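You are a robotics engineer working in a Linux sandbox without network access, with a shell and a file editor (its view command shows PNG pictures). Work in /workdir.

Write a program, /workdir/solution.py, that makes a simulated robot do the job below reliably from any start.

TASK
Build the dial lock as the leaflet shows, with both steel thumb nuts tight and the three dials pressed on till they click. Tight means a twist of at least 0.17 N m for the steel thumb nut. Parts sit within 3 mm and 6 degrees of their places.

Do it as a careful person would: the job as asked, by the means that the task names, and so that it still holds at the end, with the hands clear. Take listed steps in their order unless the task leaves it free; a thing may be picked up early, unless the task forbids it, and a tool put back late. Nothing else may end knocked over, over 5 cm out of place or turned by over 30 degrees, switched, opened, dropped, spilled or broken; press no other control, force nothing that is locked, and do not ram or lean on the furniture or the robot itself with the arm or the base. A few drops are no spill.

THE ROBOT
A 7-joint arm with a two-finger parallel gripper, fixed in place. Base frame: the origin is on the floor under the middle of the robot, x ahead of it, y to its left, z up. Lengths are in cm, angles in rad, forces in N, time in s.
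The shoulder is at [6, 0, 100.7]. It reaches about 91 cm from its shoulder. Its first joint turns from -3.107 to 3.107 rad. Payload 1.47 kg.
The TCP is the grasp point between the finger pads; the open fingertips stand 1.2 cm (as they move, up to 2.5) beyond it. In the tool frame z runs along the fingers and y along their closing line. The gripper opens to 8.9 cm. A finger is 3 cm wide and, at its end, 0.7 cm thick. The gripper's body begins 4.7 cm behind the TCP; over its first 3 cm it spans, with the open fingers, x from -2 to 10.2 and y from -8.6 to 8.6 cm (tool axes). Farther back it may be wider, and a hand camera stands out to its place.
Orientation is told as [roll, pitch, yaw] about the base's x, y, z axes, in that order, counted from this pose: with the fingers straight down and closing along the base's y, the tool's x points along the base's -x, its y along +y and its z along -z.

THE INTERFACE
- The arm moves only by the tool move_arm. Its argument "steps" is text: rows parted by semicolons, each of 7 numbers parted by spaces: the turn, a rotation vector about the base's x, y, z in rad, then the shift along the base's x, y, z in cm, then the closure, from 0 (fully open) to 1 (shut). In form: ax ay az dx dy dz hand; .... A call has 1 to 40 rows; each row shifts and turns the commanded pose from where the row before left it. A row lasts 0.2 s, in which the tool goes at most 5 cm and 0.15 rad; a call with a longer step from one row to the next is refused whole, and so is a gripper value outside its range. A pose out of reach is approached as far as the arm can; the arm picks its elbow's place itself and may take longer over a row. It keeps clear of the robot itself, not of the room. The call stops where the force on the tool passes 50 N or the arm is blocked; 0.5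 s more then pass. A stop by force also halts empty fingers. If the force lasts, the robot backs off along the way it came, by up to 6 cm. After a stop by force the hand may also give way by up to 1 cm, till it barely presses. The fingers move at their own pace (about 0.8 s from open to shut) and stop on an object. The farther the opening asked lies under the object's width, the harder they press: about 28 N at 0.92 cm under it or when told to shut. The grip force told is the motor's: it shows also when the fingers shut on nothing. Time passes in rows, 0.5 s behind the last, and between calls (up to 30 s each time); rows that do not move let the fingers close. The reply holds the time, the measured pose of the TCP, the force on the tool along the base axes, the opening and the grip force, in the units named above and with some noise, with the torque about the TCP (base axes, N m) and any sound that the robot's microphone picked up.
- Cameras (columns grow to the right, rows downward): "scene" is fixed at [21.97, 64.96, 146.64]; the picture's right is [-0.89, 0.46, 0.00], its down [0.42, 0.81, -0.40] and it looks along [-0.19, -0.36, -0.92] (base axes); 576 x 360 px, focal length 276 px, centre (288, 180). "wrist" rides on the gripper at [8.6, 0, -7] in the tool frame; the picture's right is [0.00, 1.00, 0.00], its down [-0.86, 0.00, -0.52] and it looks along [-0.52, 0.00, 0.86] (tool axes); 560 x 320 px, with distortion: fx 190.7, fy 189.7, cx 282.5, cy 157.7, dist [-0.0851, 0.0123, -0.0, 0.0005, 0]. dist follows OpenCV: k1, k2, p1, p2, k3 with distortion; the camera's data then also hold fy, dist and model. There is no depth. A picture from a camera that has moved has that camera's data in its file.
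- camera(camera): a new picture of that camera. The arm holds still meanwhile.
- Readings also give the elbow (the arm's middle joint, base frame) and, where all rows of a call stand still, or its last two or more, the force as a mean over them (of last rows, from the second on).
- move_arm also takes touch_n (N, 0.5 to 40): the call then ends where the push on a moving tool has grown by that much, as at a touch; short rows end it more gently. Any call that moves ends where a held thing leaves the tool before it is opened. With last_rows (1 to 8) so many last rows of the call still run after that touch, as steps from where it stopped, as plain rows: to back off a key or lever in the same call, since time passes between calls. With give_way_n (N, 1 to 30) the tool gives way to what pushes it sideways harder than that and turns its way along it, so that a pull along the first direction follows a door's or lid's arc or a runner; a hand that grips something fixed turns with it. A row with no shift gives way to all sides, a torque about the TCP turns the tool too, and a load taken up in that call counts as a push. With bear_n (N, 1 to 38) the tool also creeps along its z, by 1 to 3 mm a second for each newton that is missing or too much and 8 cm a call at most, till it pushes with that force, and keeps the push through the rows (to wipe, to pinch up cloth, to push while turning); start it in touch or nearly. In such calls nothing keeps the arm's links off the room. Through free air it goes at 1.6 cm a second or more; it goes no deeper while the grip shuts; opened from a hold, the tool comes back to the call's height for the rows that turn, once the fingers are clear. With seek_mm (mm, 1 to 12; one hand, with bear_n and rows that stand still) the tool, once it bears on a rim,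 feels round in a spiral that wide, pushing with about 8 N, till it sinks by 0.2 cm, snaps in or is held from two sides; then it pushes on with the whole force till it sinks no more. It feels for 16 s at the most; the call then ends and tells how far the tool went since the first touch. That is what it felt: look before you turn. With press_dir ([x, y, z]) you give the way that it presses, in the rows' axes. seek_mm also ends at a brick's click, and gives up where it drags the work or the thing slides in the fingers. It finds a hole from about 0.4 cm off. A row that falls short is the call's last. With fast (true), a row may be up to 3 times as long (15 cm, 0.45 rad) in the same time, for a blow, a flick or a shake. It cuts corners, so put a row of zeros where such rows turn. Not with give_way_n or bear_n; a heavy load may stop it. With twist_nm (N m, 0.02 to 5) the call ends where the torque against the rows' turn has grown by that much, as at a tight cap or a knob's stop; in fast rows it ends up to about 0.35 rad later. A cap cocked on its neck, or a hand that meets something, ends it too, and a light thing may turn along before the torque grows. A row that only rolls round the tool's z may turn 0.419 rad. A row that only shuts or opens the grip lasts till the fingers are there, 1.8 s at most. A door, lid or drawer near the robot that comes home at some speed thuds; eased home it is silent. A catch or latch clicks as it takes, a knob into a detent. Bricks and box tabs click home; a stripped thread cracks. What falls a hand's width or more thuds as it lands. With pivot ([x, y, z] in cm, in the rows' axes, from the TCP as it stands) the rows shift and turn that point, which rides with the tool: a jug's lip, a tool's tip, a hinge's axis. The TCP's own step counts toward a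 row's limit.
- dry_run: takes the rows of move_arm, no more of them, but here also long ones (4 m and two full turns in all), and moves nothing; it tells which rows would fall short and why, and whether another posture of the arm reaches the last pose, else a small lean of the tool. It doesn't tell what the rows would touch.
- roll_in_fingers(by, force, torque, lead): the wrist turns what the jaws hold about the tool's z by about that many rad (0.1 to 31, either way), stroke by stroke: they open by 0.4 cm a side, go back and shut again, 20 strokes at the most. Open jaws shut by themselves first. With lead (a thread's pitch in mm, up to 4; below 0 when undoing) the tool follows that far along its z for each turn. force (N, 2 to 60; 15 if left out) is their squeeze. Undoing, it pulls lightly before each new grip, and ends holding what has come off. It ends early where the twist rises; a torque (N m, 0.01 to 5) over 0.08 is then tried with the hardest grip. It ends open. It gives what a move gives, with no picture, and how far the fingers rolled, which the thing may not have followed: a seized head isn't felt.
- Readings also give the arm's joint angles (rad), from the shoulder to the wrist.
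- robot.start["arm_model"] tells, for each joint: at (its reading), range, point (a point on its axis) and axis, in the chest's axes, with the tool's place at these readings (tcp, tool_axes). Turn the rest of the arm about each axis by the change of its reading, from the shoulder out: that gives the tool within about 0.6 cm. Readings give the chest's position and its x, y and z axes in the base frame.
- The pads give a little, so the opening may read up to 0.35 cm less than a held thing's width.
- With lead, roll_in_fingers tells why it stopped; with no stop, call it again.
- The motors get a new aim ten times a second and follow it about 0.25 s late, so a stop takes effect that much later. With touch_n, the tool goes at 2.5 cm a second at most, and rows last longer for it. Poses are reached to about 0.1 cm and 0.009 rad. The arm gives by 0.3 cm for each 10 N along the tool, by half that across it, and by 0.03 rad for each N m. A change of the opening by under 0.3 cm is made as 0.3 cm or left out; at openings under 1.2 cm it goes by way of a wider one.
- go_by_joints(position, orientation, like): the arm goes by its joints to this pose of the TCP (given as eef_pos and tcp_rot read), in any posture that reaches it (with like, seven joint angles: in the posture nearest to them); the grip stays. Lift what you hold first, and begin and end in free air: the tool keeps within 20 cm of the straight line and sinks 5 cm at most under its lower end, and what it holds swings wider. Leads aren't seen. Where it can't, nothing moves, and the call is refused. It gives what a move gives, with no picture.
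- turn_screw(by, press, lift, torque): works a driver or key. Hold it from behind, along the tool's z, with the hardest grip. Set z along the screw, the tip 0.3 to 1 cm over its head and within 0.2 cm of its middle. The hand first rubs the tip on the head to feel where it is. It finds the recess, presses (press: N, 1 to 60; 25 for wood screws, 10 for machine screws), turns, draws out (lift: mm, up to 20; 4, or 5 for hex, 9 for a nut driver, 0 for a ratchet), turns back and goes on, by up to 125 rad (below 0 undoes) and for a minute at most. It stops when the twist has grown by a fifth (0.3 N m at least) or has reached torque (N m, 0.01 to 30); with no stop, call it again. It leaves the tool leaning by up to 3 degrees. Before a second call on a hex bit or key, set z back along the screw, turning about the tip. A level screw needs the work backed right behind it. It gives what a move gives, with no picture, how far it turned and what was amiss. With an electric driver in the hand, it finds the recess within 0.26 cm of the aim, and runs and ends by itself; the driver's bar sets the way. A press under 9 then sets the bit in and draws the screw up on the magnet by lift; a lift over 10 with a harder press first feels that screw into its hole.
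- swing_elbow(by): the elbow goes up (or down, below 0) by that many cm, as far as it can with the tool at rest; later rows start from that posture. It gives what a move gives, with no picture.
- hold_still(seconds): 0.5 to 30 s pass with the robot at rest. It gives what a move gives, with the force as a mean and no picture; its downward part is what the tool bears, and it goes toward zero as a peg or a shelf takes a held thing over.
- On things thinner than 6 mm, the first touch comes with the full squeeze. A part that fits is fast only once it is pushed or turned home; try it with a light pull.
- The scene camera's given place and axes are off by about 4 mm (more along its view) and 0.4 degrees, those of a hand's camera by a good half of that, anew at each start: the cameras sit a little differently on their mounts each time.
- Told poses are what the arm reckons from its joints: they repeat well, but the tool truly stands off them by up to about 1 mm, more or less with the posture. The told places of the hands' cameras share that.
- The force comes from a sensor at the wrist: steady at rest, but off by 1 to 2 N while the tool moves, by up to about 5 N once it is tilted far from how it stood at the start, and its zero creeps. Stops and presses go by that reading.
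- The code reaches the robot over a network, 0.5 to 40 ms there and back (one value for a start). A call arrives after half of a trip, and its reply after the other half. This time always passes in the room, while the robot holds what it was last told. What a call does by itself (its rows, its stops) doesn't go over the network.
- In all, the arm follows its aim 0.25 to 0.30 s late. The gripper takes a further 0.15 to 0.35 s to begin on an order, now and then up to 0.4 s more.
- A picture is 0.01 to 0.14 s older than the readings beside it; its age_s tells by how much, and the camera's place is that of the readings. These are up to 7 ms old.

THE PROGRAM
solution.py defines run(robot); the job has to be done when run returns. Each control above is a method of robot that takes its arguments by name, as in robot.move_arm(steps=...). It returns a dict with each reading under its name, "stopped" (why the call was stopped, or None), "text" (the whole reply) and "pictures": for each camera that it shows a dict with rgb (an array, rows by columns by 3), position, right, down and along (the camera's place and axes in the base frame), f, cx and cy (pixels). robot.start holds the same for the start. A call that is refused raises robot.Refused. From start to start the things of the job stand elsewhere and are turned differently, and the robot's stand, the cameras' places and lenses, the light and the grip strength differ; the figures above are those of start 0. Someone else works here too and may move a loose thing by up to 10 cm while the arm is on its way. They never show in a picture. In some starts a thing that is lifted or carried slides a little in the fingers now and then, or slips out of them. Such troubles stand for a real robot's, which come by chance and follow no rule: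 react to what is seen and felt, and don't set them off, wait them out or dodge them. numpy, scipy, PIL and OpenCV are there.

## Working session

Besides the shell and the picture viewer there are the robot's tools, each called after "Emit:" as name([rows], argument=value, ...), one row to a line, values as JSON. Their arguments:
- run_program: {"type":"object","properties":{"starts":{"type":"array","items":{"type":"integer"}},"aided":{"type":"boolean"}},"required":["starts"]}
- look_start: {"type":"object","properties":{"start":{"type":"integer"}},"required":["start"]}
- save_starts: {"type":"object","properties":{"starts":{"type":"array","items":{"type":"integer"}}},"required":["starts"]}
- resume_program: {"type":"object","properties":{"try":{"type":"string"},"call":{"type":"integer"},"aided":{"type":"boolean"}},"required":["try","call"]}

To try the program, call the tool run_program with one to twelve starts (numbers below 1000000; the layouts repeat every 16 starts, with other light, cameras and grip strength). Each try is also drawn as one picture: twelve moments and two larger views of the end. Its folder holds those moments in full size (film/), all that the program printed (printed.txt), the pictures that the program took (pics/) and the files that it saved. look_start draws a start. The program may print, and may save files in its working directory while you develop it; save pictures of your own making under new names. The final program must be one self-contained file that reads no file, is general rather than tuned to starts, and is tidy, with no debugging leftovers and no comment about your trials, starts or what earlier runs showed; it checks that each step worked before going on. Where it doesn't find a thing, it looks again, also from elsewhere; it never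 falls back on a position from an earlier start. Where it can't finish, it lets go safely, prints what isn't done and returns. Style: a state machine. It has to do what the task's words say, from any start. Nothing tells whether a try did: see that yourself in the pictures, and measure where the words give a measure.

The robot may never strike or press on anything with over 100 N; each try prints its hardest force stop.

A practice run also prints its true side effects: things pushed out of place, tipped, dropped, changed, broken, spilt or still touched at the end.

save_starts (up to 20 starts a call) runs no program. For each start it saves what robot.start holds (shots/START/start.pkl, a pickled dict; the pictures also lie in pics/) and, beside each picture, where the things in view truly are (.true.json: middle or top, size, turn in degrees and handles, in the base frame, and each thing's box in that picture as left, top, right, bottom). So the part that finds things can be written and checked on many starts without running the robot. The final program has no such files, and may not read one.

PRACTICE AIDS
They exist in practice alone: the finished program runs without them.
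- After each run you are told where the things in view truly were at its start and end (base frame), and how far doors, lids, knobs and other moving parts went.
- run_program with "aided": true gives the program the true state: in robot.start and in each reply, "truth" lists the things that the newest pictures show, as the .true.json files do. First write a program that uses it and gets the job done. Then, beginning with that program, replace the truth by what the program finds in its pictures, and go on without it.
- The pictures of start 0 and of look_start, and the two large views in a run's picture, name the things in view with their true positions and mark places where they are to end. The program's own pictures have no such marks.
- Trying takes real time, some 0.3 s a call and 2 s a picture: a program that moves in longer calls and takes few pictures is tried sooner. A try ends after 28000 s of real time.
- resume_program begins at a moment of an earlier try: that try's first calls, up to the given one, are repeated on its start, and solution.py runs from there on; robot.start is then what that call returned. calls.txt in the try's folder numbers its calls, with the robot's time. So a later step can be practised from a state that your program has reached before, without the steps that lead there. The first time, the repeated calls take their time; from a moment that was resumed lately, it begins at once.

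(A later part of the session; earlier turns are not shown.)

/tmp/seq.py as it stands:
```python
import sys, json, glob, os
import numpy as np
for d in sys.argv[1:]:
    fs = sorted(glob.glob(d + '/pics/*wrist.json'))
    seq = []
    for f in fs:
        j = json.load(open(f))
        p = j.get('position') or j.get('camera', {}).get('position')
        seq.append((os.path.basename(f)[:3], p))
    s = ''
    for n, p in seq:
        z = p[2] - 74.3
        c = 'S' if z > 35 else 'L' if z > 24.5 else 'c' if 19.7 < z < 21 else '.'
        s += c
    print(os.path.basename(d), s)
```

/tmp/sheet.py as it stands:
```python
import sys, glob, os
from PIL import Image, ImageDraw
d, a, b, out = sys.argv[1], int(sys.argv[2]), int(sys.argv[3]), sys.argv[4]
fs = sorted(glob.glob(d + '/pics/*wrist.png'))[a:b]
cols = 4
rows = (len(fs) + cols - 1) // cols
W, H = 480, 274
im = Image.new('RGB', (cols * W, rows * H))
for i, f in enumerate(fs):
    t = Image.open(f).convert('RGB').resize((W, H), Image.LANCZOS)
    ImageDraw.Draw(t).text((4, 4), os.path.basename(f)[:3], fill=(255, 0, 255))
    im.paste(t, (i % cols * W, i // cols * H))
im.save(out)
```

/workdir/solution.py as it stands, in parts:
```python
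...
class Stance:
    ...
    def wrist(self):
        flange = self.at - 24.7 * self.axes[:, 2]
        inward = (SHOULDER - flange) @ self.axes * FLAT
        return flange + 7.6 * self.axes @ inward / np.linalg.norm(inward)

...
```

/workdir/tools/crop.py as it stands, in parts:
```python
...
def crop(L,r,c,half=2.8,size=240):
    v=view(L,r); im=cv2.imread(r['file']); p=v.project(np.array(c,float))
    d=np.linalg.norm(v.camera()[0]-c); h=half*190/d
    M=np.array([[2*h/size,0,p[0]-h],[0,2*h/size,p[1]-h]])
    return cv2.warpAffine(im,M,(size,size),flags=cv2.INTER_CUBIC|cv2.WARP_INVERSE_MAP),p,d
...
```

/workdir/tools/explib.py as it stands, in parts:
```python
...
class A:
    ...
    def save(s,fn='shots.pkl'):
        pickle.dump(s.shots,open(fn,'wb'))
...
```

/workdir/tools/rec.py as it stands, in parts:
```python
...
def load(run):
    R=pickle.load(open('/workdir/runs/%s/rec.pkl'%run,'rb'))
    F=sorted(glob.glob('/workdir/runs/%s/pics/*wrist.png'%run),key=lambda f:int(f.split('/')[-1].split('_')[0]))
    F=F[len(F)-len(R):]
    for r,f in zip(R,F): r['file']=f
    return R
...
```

View /tmp/s1008.png

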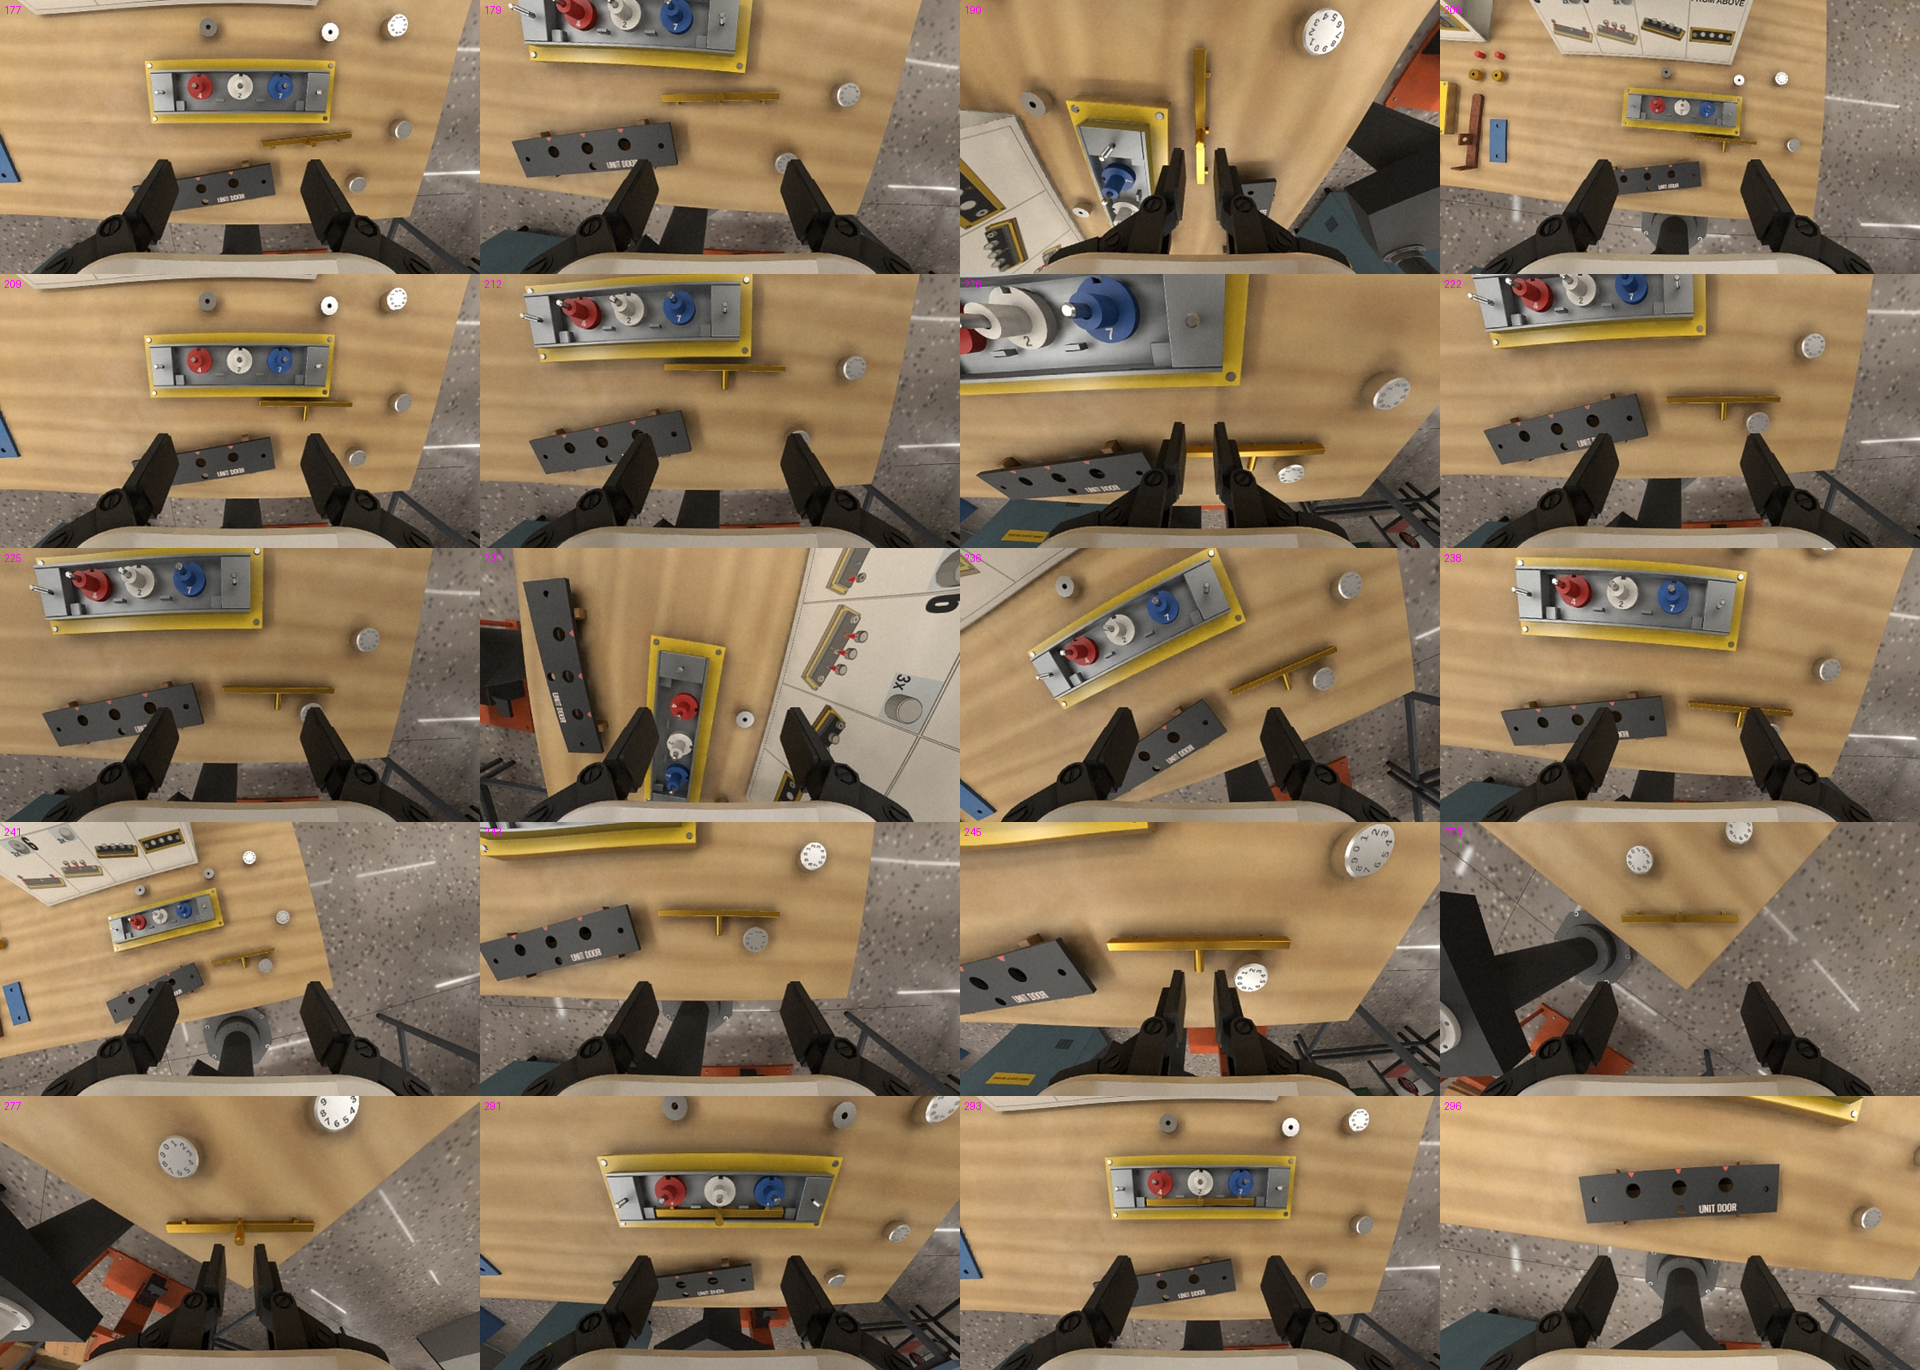

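View /tmp/s1002.png

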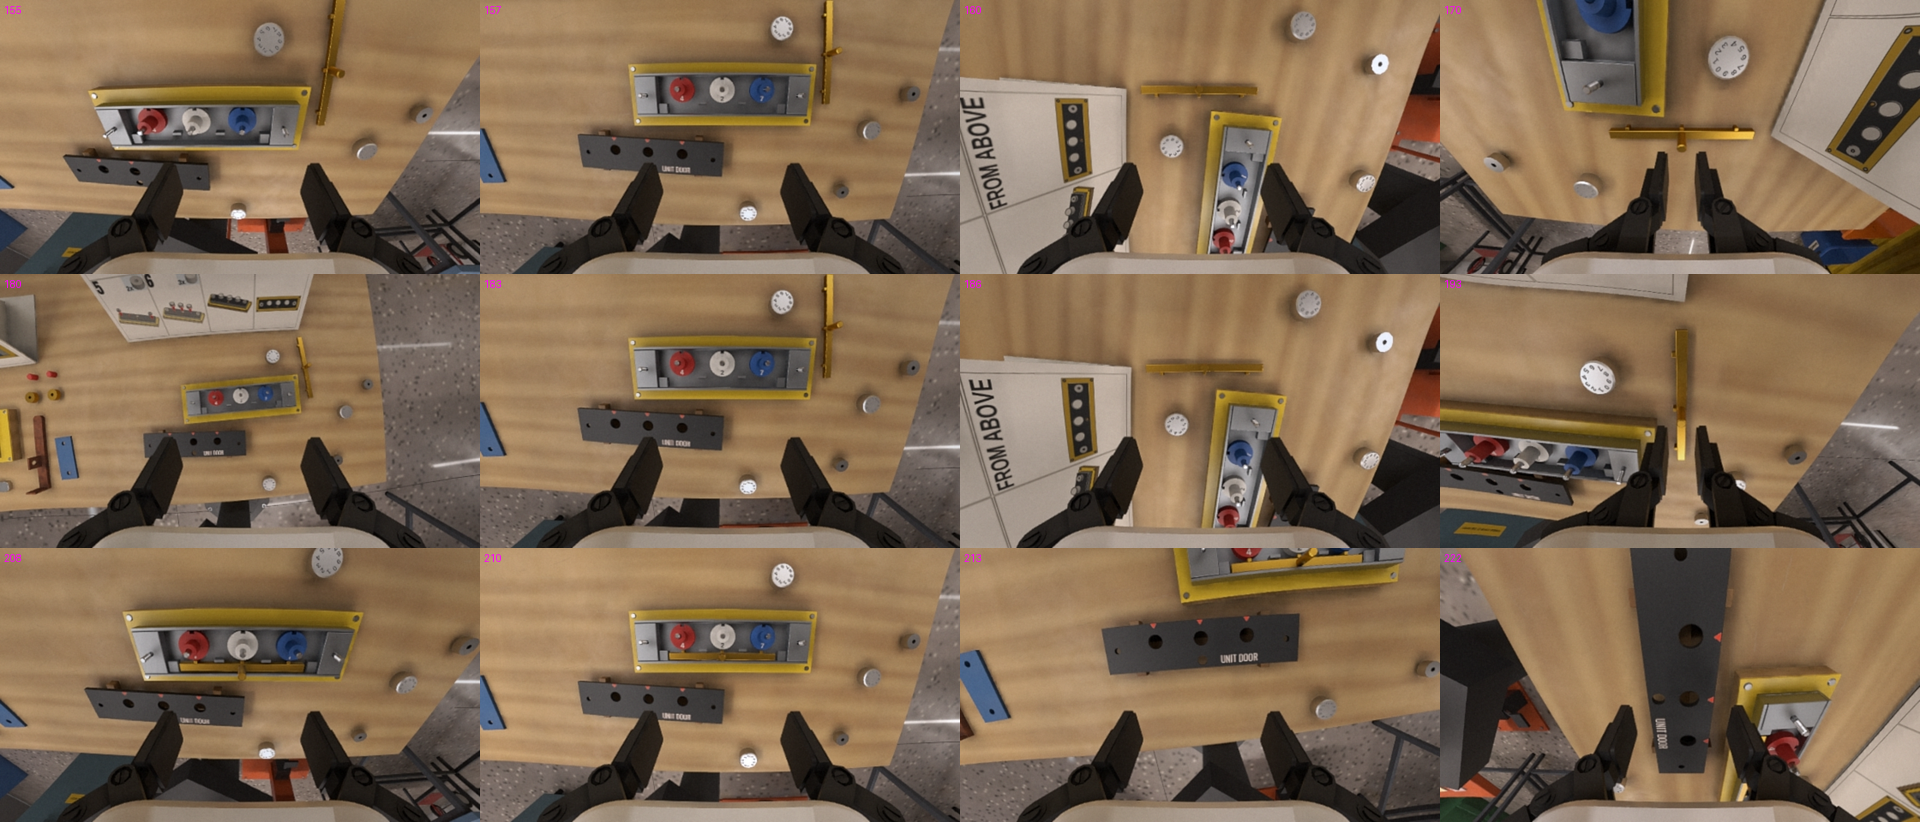

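View /tmp/s1004.png

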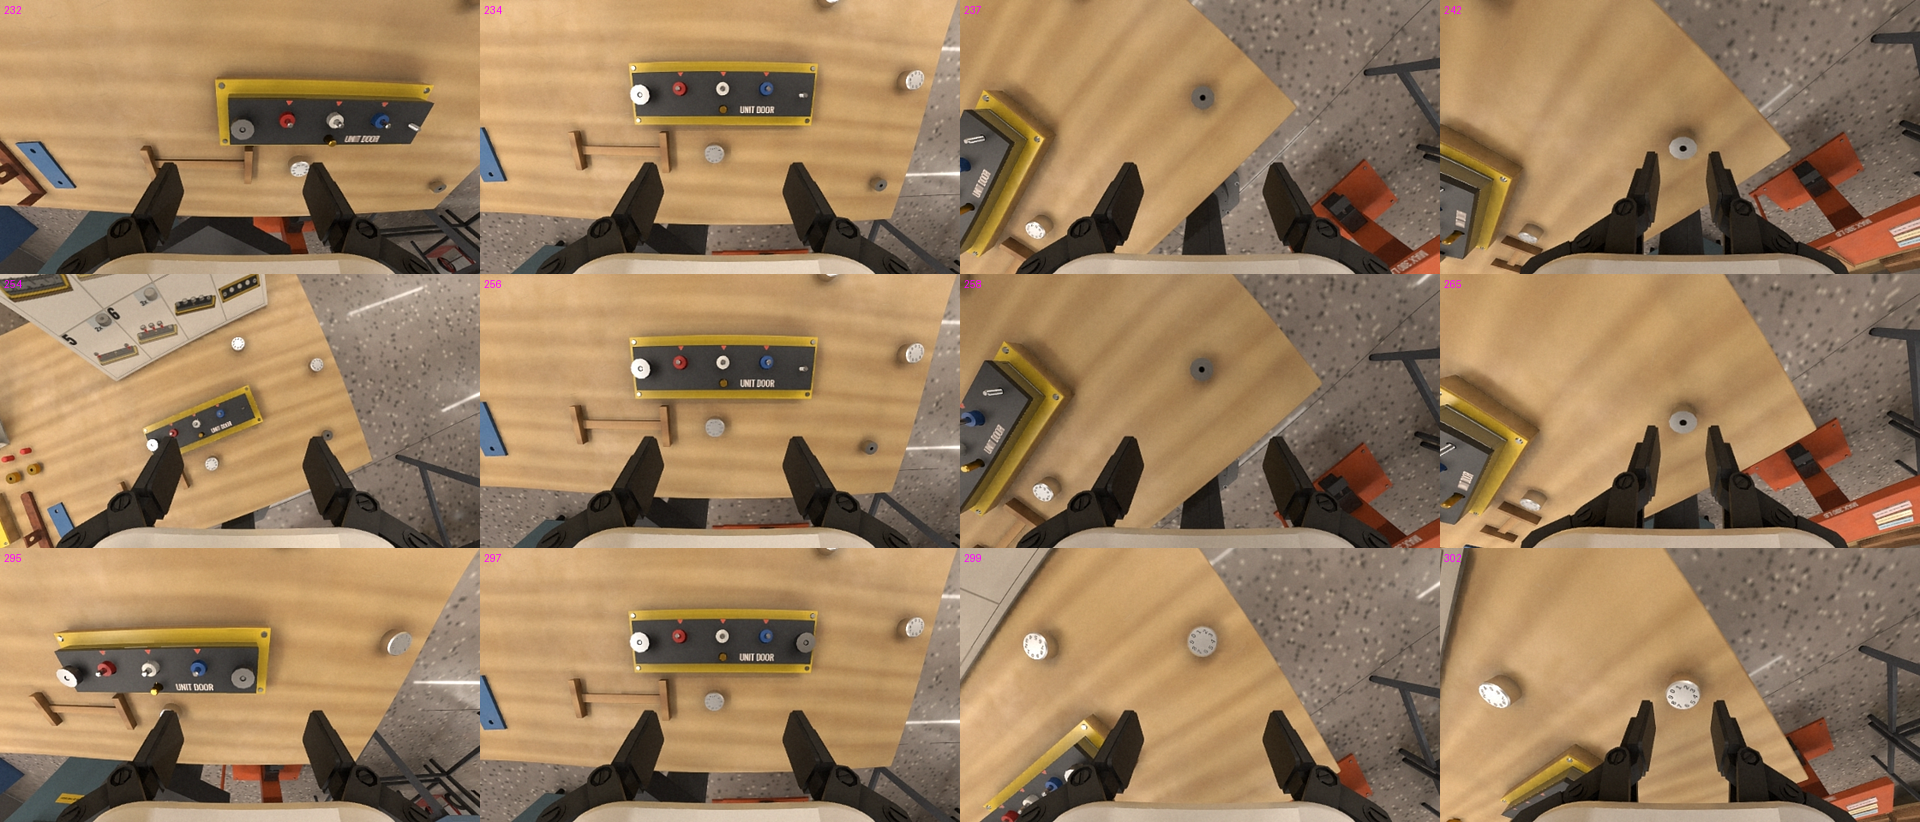

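View /tmp/s1001.png

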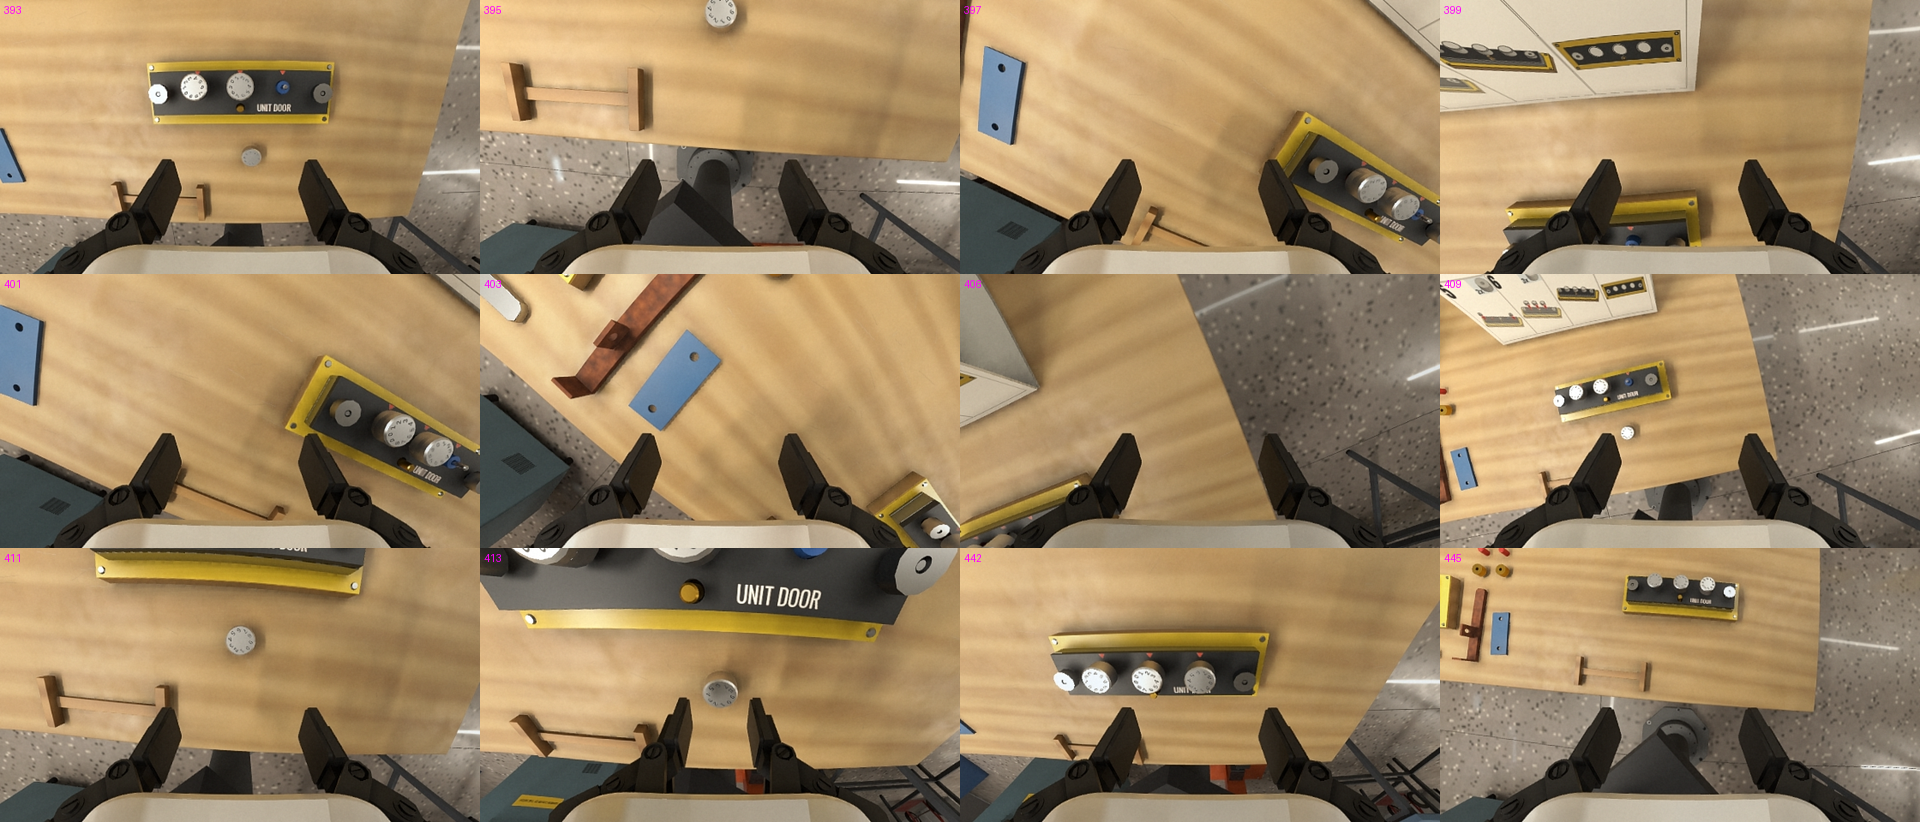

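Emit:
run_program(starts=[1010,1011,1012,1013,1014,1015], aided=false)

```text
start 1010: the program ran to its end; ended at 933 s after 371 calls; force stops 0; side effects: none; picture: runs/044_start1010/film.png
truly, at the start (base frame, cm): red code wheel middle [37.5, 66.1, 75.3], turned -95.0 degrees; white code wheel middle [23.8, 48.3, 75.3], turned 154.0 degrees; blue code wheel middle [39.2, 51.0, 75.3], turned -151.0 degrees; locking bar middle [60.6, 9.9, 75.6], turned -136.0 degrees; black lock cover middle [22.2, 30.5, 75.7], turned -40.0 degrees; number dial middle [45.9, 14.0, 74.8], turned -53.0 degrees; number dial middle [37.9, 12.4, 74.8], turned -123.0 degrees; number dial middle [60.5, 20.2, 74.8], turned 172.0 degrees; steel thumb nut middle [35.7, 33.7, 74.7], turned 120.0 degrees; steel thumb nut middle [48.9, 37.8, 74.7], turned -129.0 degrees; cover rest middle [22.2, 30.5, 74.7], turned -40.0 degrees; blue latch cover middle [0.7, 61.5, 74.2], turned -42.0 degrees
truly, at the end (base frame, cm): locking bar middle [40.8, 34.4, 77.8], turned -45.0 degrees; black lock cover middle [42.1, 35.7, 77.8], turned -45.0 degrees; number dial middle [42.6, 36.2, 79.7], turned -29.0 degrees; number dial middle [46.4, 32.3, 79.7], turned -106.0 degrees; number dial middle [38.7, 40.1, 79.7], turned -165.0 degrees; steel thumb nut middle [34.7, 43.1, 78.8], turned 112.0 degrees; steel thumb nut middle [49.4, 28.4, 78.8], turned -149.0 degrees; cover rest middle [22.2, 30.5, 74.7], turned -40.0 degrees
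The dial lock is built.

start 1011: the program ran to its end; ended at 842 s after 331 calls; force stops 0; side effects: none; picture: runs/044_start1011/film.png
truly, at the start (base frame, cm): red code wheel middle [48.5, 12.7, 75.3], turned -124.0 degrees; white code wheel middle [57.7, -2.3, 75.3], turned 62.0 degrees; blue code wheel middle [43.6, -12.9, 75.3], turned 112.0 degrees; locking bar middle [39.3, -32.6, 75.6], turned -71.0 degrees; black lock cover middle [30.9, -1.7, 75.7], turned -92.0 degrees; number dial middle [33.0, -19.5, 74.8], turned -26.0 degrees; number dial middle [49.2, -26.2, 74.8], turned -71.0 degrees; number dial middle [32.3, -39.9, 74.8], turned -66.0 degrees; steel thumb nut middle [57.2, -17.7, 74.7], turned 47.0 degrees; steel thumb nut middle [32.5, -28.5, 74.7], turned -19.0 degrees; cover rest middle [30.9, -1.7, 74.7], turned -92.0 degrees
truly, at the end (base frame, cm): locking bar middle [48.1, -9.6, 77.8], turned -90.0 degrees; black lock cover middle [49.9, -9.5, 77.8], turned -90.0 degrees; number dial middle [50.7, -15.0, 79.7], turned 11.0 degrees; number dial middle [50.7, -4.0, 79.7], turned -3.0 degrees; number dial middle [50.7, -9.5, 79.7], turned -8.0 degrees; steel thumb nut middle [50.0, 0.9, 78.8], turned 56.0 degrees; steel thumb nut middle [50.0, -19.9, 78.8], turned 12.0 degrees; cover rest middle [30.9, -1.7, 74.7], turned -92.0 degrees
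The dial lock is built.

start 1012: the program ran to its end; ended at 878 s after 366 calls; force stops 0; side effects: none; picture: runs/044_start1012/film.png
truly, at the start (base frame, cm): red code wheel middle [52.5, 50.8, 75.3], turned -30.0 degrees; white code wheel middle [46.7, 55.2, 75.3], turned -6.0 degrees; blue code wheel middle [46.5, 28.5, 75.3], turned -46.0 degrees; locking bar middle [50.2, 15.5, 75.6], turned 131.0 degrees; black lock cover middle [30.1, 45.1, 75.7], turned -45.0 degrees; number dial middle [43.2, 34.6, 74.8], turned -128.0 degrees; number dial middle [65.1, 23.4, 74.8], turned -18.0 degrees; number dial middle [80.7, 38.7, 74.8], turned -15.0 degrees; steel thumb nut middle [62.7, 29.9, 74.7], turned 45.0 degrees; steel thumb nut middle [68.0, 31.5, 74.7], turned -7.0 degrees; cover rest middle [30.1, 45.1, 74.7], turned -45.0 degrees
truly, at the end (base frame, cm): locking bar middle [47.8, 41.5, 77.8], turned -45.0 degrees; black lock cover middle [49.2, 42.8, 77.8], turned -45.0 degrees; number dial middle [49.6, 43.3, 79.7], turned -126.0 degrees; number dial middle [45.7, 47.2, 79.7], turned 4.0 degrees; number dial middle [53.5, 39.4, 79.7], turned 0.0 degrees; steel thumb nut middle [41.8, 50.1, 78.8], turned 54.0 degrees; steel thumb nut middle [56.5, 35.4, 78.8], turned -4.0 degrees; cover rest middle [30.1, 45.1, 74.7], turned -45.0 degrees
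The dial lock is built.

start 1013: the program ran to its end; ended at 1044 s after 455 calls; force stops 0; side effects: none; picture: runs/044_start1013/film.png
truly, at the start (base frame, cm): red code wheel middle [36.6, 34.4, 75.3], turned -156.0 degrees; white code wheel middle [34.0, 60.6, 75.3], turned 126.0 degrees; blue code wheel middle [26.2, 69.4, 75.3], turned -18.0 degrees; locking bar middle [46.1, 49.1, 75.6], turned 137.0 degrees; black lock cover middle [19.3, 43.7, 75.7], turned -35.0 degrees; number dial middle [46.7, 18.3, 74.8], turned -180.0 degrees; number dial middle [36.7, 22.3, 74.8], turned 119.0 degrees; number dial middle [43.4, 30.5, 74.8], turned -40.0 degrees; steel thumb nut middle [65.9, 37.1, 74.7], turned 137.0 degrees; steel thumb nut middle [64.7, 27.6, 74.7], turned 172.0 degrees; cover rest middle [19.3, 43.7, 74.7], turned -35.0 degrees
truly, at the end (base frame, cm): locking bar middle [40.8, 41.5, 77.8], turned -45.0 degrees; black lock cover middle [42.0, 42.8, 77.8], turned -45.0 degrees; number dial middle [42.6, 43.3, 79.7], turned -157.0 degrees; number dial middle [46.4, 39.4, 79.7], turned 126.0 degrees; number dial middle [38.7, 47.2, 79.7], turned -33.0 degrees; steel thumb nut middle [34.7, 50.1, 78.8], turned 132.0 degrees; steel thumb nut middle [49.4, 35.4, 78.8], turned -109.0 degrees; cover rest middle [19.3, 43.7, 74.7], turned -35.0 degrees
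The dial lock is built.

start 1014: the program ran to its end; ended at 942 s after 385 calls; force stops 0; side effects: none; picture: runs/044_start1014/film.png
truly, at the start (base frame, cm): red code wheel middle [28.2, 65.2, 75.3], turned -14.0 degrees; white code wheel middle [34.3, 60.0, 75.3], turned 140.0 degrees; blue code wheel middle [40.9, 61.7, 75.3], turned -14.0 degrees; locking bar middle [69.4, 31.2, 75.6], turned 19.0 degrees; black lock cover middle [23.2, 45.2, 75.7], turned -61.0 degrees; number dial middle [55.1, 25.1, 74.8], turned 125.0 degrees; number dial middle [58.0, 14.7, 74.8], turned 96.0 degrees; number dial middle [60.9, 40.1, 74.8], turned 36.0 degrees; steel thumb nut middle [52.0, 48.1, 74.7], turned -94.0 degrees; steel thumb nut middle [46.4, 36.9, 74.7], turned 78.0 degrees; cover rest middle [23.2, 45.2, 74.7], turned -61.0 degrees; blue latch cover middle [4.2, 72.1, 74.2], turned -42.0 degrees
truly, at the end (base frame, cm): locking bar middle [44.4, 45.1, 77.8], turned -45.0 degrees; black lock cover middle [45.6, 46.4, 77.8], turned -45.0 degrees; number dial middle [50.0, 42.9, 79.7], turned -99.0 degrees; number dial middle [42.2, 50.7, 79.7], turned 123.0 degrees; number dial middle [46.1, 46.8, 79.7], turned 44.0 degrees; steel thumb nut middle [52.9, 39.0, 78.8], turned -111.0 degrees; steel thumb nut middle [38.2, 53.7, 78.8], turned 79.0 degrees; cover rest middle [23.2, 45.2, 74.7], turned -61.0 degrees
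The dial lock is built.

start 1015: the program ran to its end; ended at 910 s after 371 calls; force stops 0; side effects: none; picture: runs/044_start1015/film.png
truly, at the start (base frame, cm): red code wheel middle [34.1, 48.7, 75.3], turned 122.0 degrees; white code wheel middle [21.9, 66.1, 75.3], turned 37.0 degrees; blue code wheel middle [14.5, 65.2, 75.3], turned -134.0 degrees; locking bar middle [40.1, 35.8, 75.6], turned -30.0 degrees; black lock cover middle [20.8, 47.3, 75.7], turned -47.0 degrees; number dial middle [46.6, 57.2, 74.8], turned -36.0 degrees; number dial middle [56.2, 21.1, 74.8], turned -19.0 degrees; number dial middle [75.8, 43.7, 74.8], turned 151.0 degrees; steel thumb nut middle [45.2, 25.1, 74.7], turned 57.0 degrees; steel thumb nut middle [56.7, 32.7, 74.7], turned 44.0 degrees; cover rest middle [20.8, 47.3, 74.7], turned -47.0 degrees
truly, at the end (base frame, cm): locking bar middle [40.8, 48.5, 77.8], turned -45.0 degrees; black lock cover middle [42.1, 49.8, 77.8], turned -45.0 degrees; number dial middle [42.5, 50.4, 79.7], turned -43.0 degrees; number dial middle [38.7, 54.3, 79.7], turned 4.0 degrees; number dial middle [46.4, 46.5, 79.7], turned 165.0 degrees; steel thumb nut middle [49.4, 42.5, 78.8], turned 52.0 degrees; steel thumb nut middle [34.7, 57.2, 78.8], turned 46.0 degrees; cover rest middle [20.8, 47.3, 74.7], turned -47.0 degrees
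The dial lock is built.
```

```bash
cd /workdir && cmp solution.py final_v1.py && cmp solution.py runs/044_start1015/solution.py && cmp solution.py runs/043_start1000/solution.py && echo same && python3 /tmp/seq.py runs/044_start10*
cat > /tmp/open.py <<'EOF'
# for each try: the picture over the lock just before the cover goes on, and the last close view
import glob, json, os, sys
import numpy as np
from PIL import Image, ImageDraw
ds = sorted(glob.glob('runs/043_start10*') + glob.glob('runs/044_start10*'))
a, b = Image.new('RGB', (4*480, 4*200)), Image.new('RGB', (4*480, 4*200))
for i, d in enumerate(ds):
    fs = sorted(glob.glob(d + '/pics/*wrist.json'))
    zs = [json.load(open(f))['position'][2] - 74.3 for f in fs]
    cs = ''.join('S' if z > 35 else 'L' if z > 24.5 else 'c' if 19.7 < z < 21 else '.' for z in zs)
    Ls = [k for k in range(3, len(cs)) if cs[k] == 'L' and cs[k-1] != 'S']
    print(d, len(Ls))
    for im, k, box in ((a, Ls[4], (160, 55, 400, 155)), (b, len(fs) - 2, (80, 80, 392, 210))):
        t = Image.open(fs[k][:-4] + 'png').convert('RGB').crop(box).resize((480, 200), Image.LANCZOS)
        ImageDraw.Draw(t).text((4, 4), d[-4:], fill=(255, 0, 255))
        im.paste(t, (i % 4 * 480, i // 4 * 200))
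a.save('/tmp/open.png'); b.save('/tmp/done.png')
EOF
python3 /tmp/open.py
```

```text
same
044_start1010 SSSSS......L.....cL..cL..cL..cL..cL.....cL..cL..cL..cL..SL...cS
044_start1011 SSSSSS......L..cL..cL..cL..cL..cL.....cL..cL..cL..cL..cS
044_start1012 SSSSSSSSSSS......L..cL.......cL..cL...cL..cL..cL..cL..cL..cL.....cS
044_start1013 SSSSSSSSS......L..cL...cL..cL..cL..cL....SL..cL........cL..cL..cL..cS
044_start1014 SSSSSSSSSSS......L..cL.....cL..cL..cL..cL..cL...cL..SL..cL..cL.....cS
044_start1015 LSSSSSSSSSS......L..cL....ccL..cL..cL..cL..cL..cL..cL..cL....S.....cS
runs/043_start1000 10
runs/043_start1001 10
runs/043_start1002 10
runs/043_start1003 10
runs/043_start1004 10
runs/043_start1005 10
runs/043_start1006 10
runs/043_start1007 10
runs/043_start1008 10
runs/043_start1009 10
runs/044_start1010 10
runs/044_start1011 10
runs/044_start1012 10
runs/044_start1013 10
runs/044_start1014 10
runs/044_start1015 10
```

View /tmp/open.png

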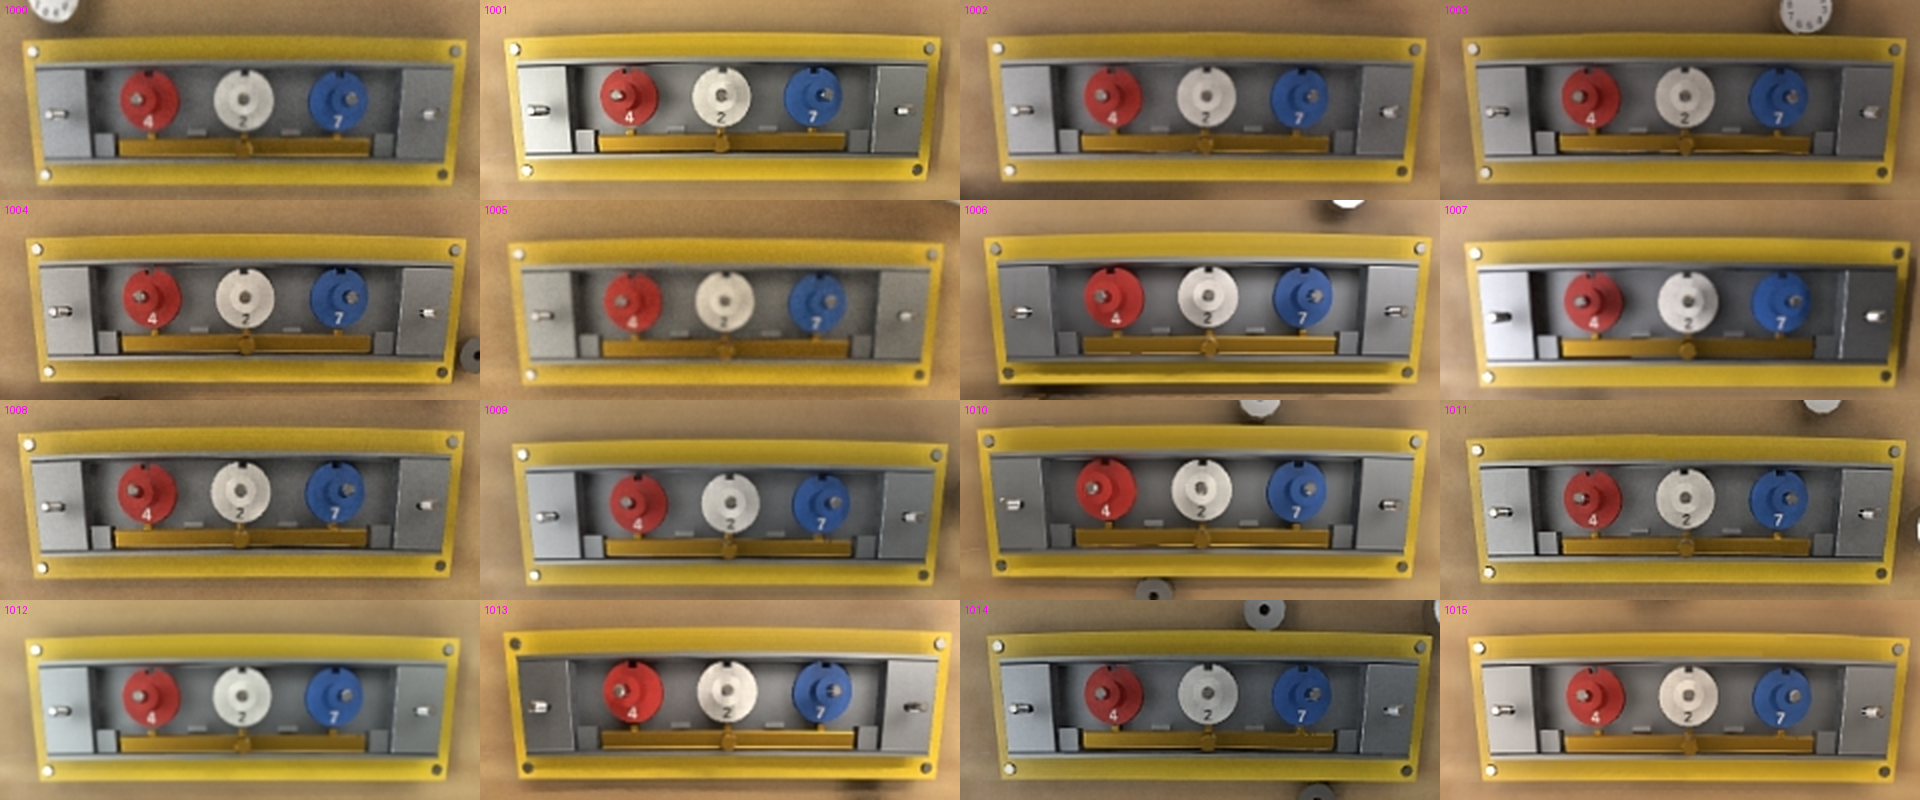

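View /tmp/done.png

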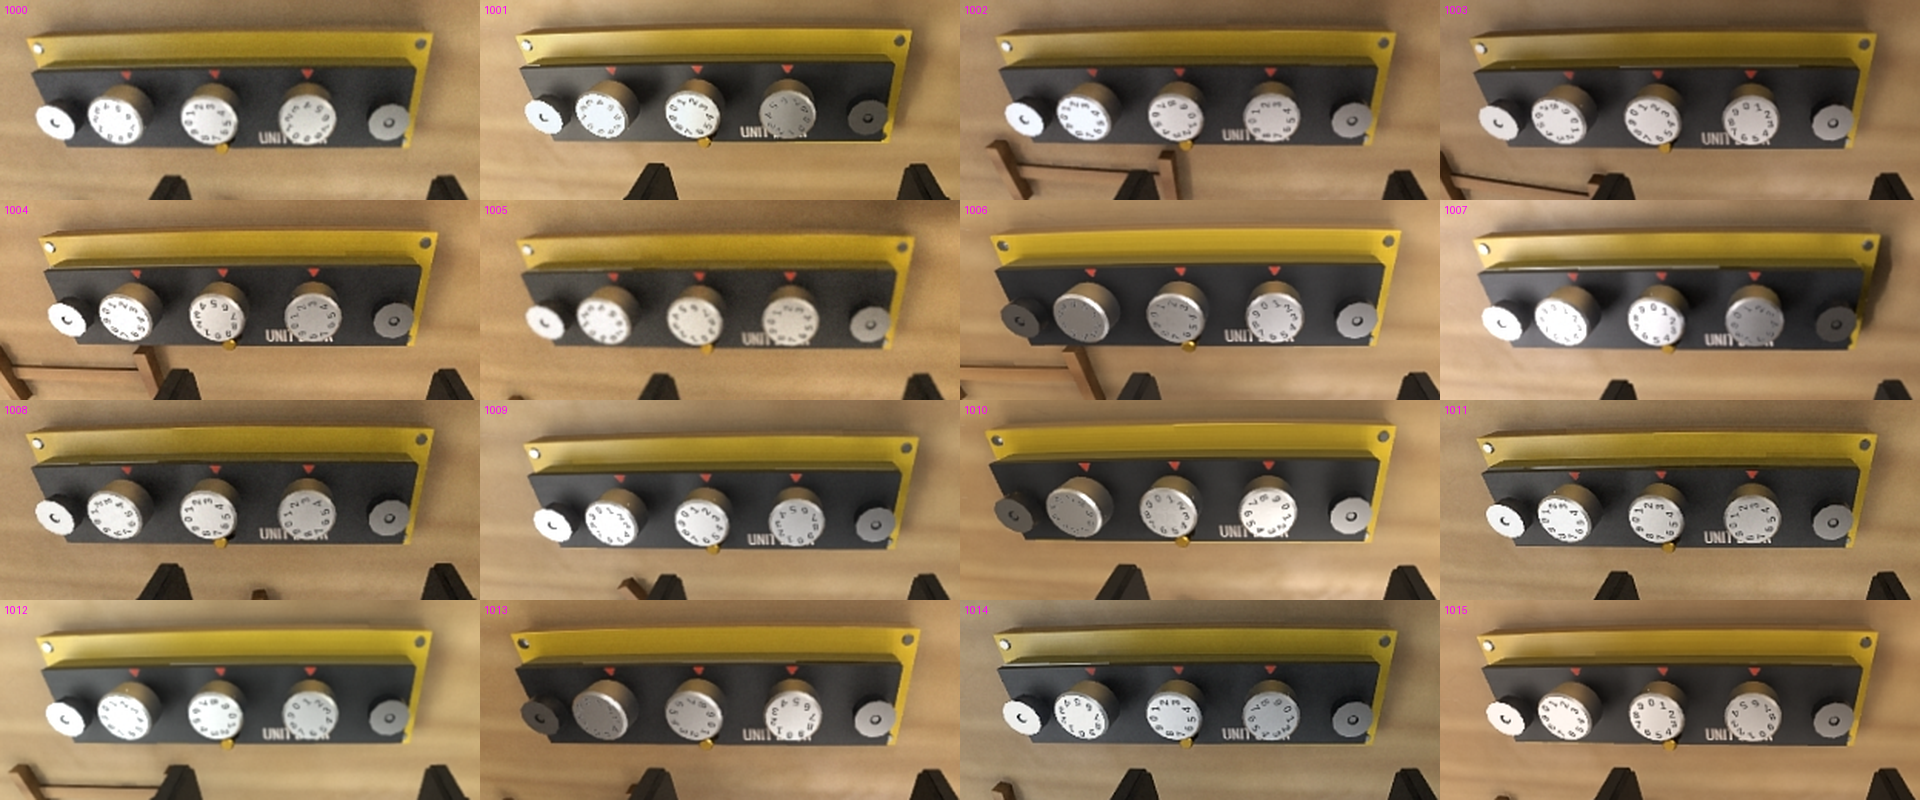

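```bash
cd /workdir && python3 /tmp/sheet.py runs/044_start1010 53 62 /tmp/a.png && python3 /tmp/sheet.py runs/044_start1013 36 60 /tmp/b.png && python3 /tmp/sheet.py runs/044_start1014 49 57 /tmp/c.png && python3 /tmp/sheet.py runs/044_start1015 56 68 /tmp/d.png && python3 /tmp/sheet.py runs/044_start1012 21 29 /tmp/e.png && python3 - <<'EOF'
from PIL import Image
def stack(names, out):
    ims = [Image.open(n) for n in names]
    im = Image.new('RGB', (ims[0].width, sum(i.height + 12 for i in ims)), 'white')
    y = 0
    for i in ims:
        im.paste(i, (0, y)); y += i.height + 12
    im.save(out)
stack(['/tmp/a.png', '/tmp/c.png'], '/tmp/ac.png')
stack(['/tmp/d.png', '/tmp/e.png'], '/tmp/de.png')
EOF
```

```text
(no output)
```

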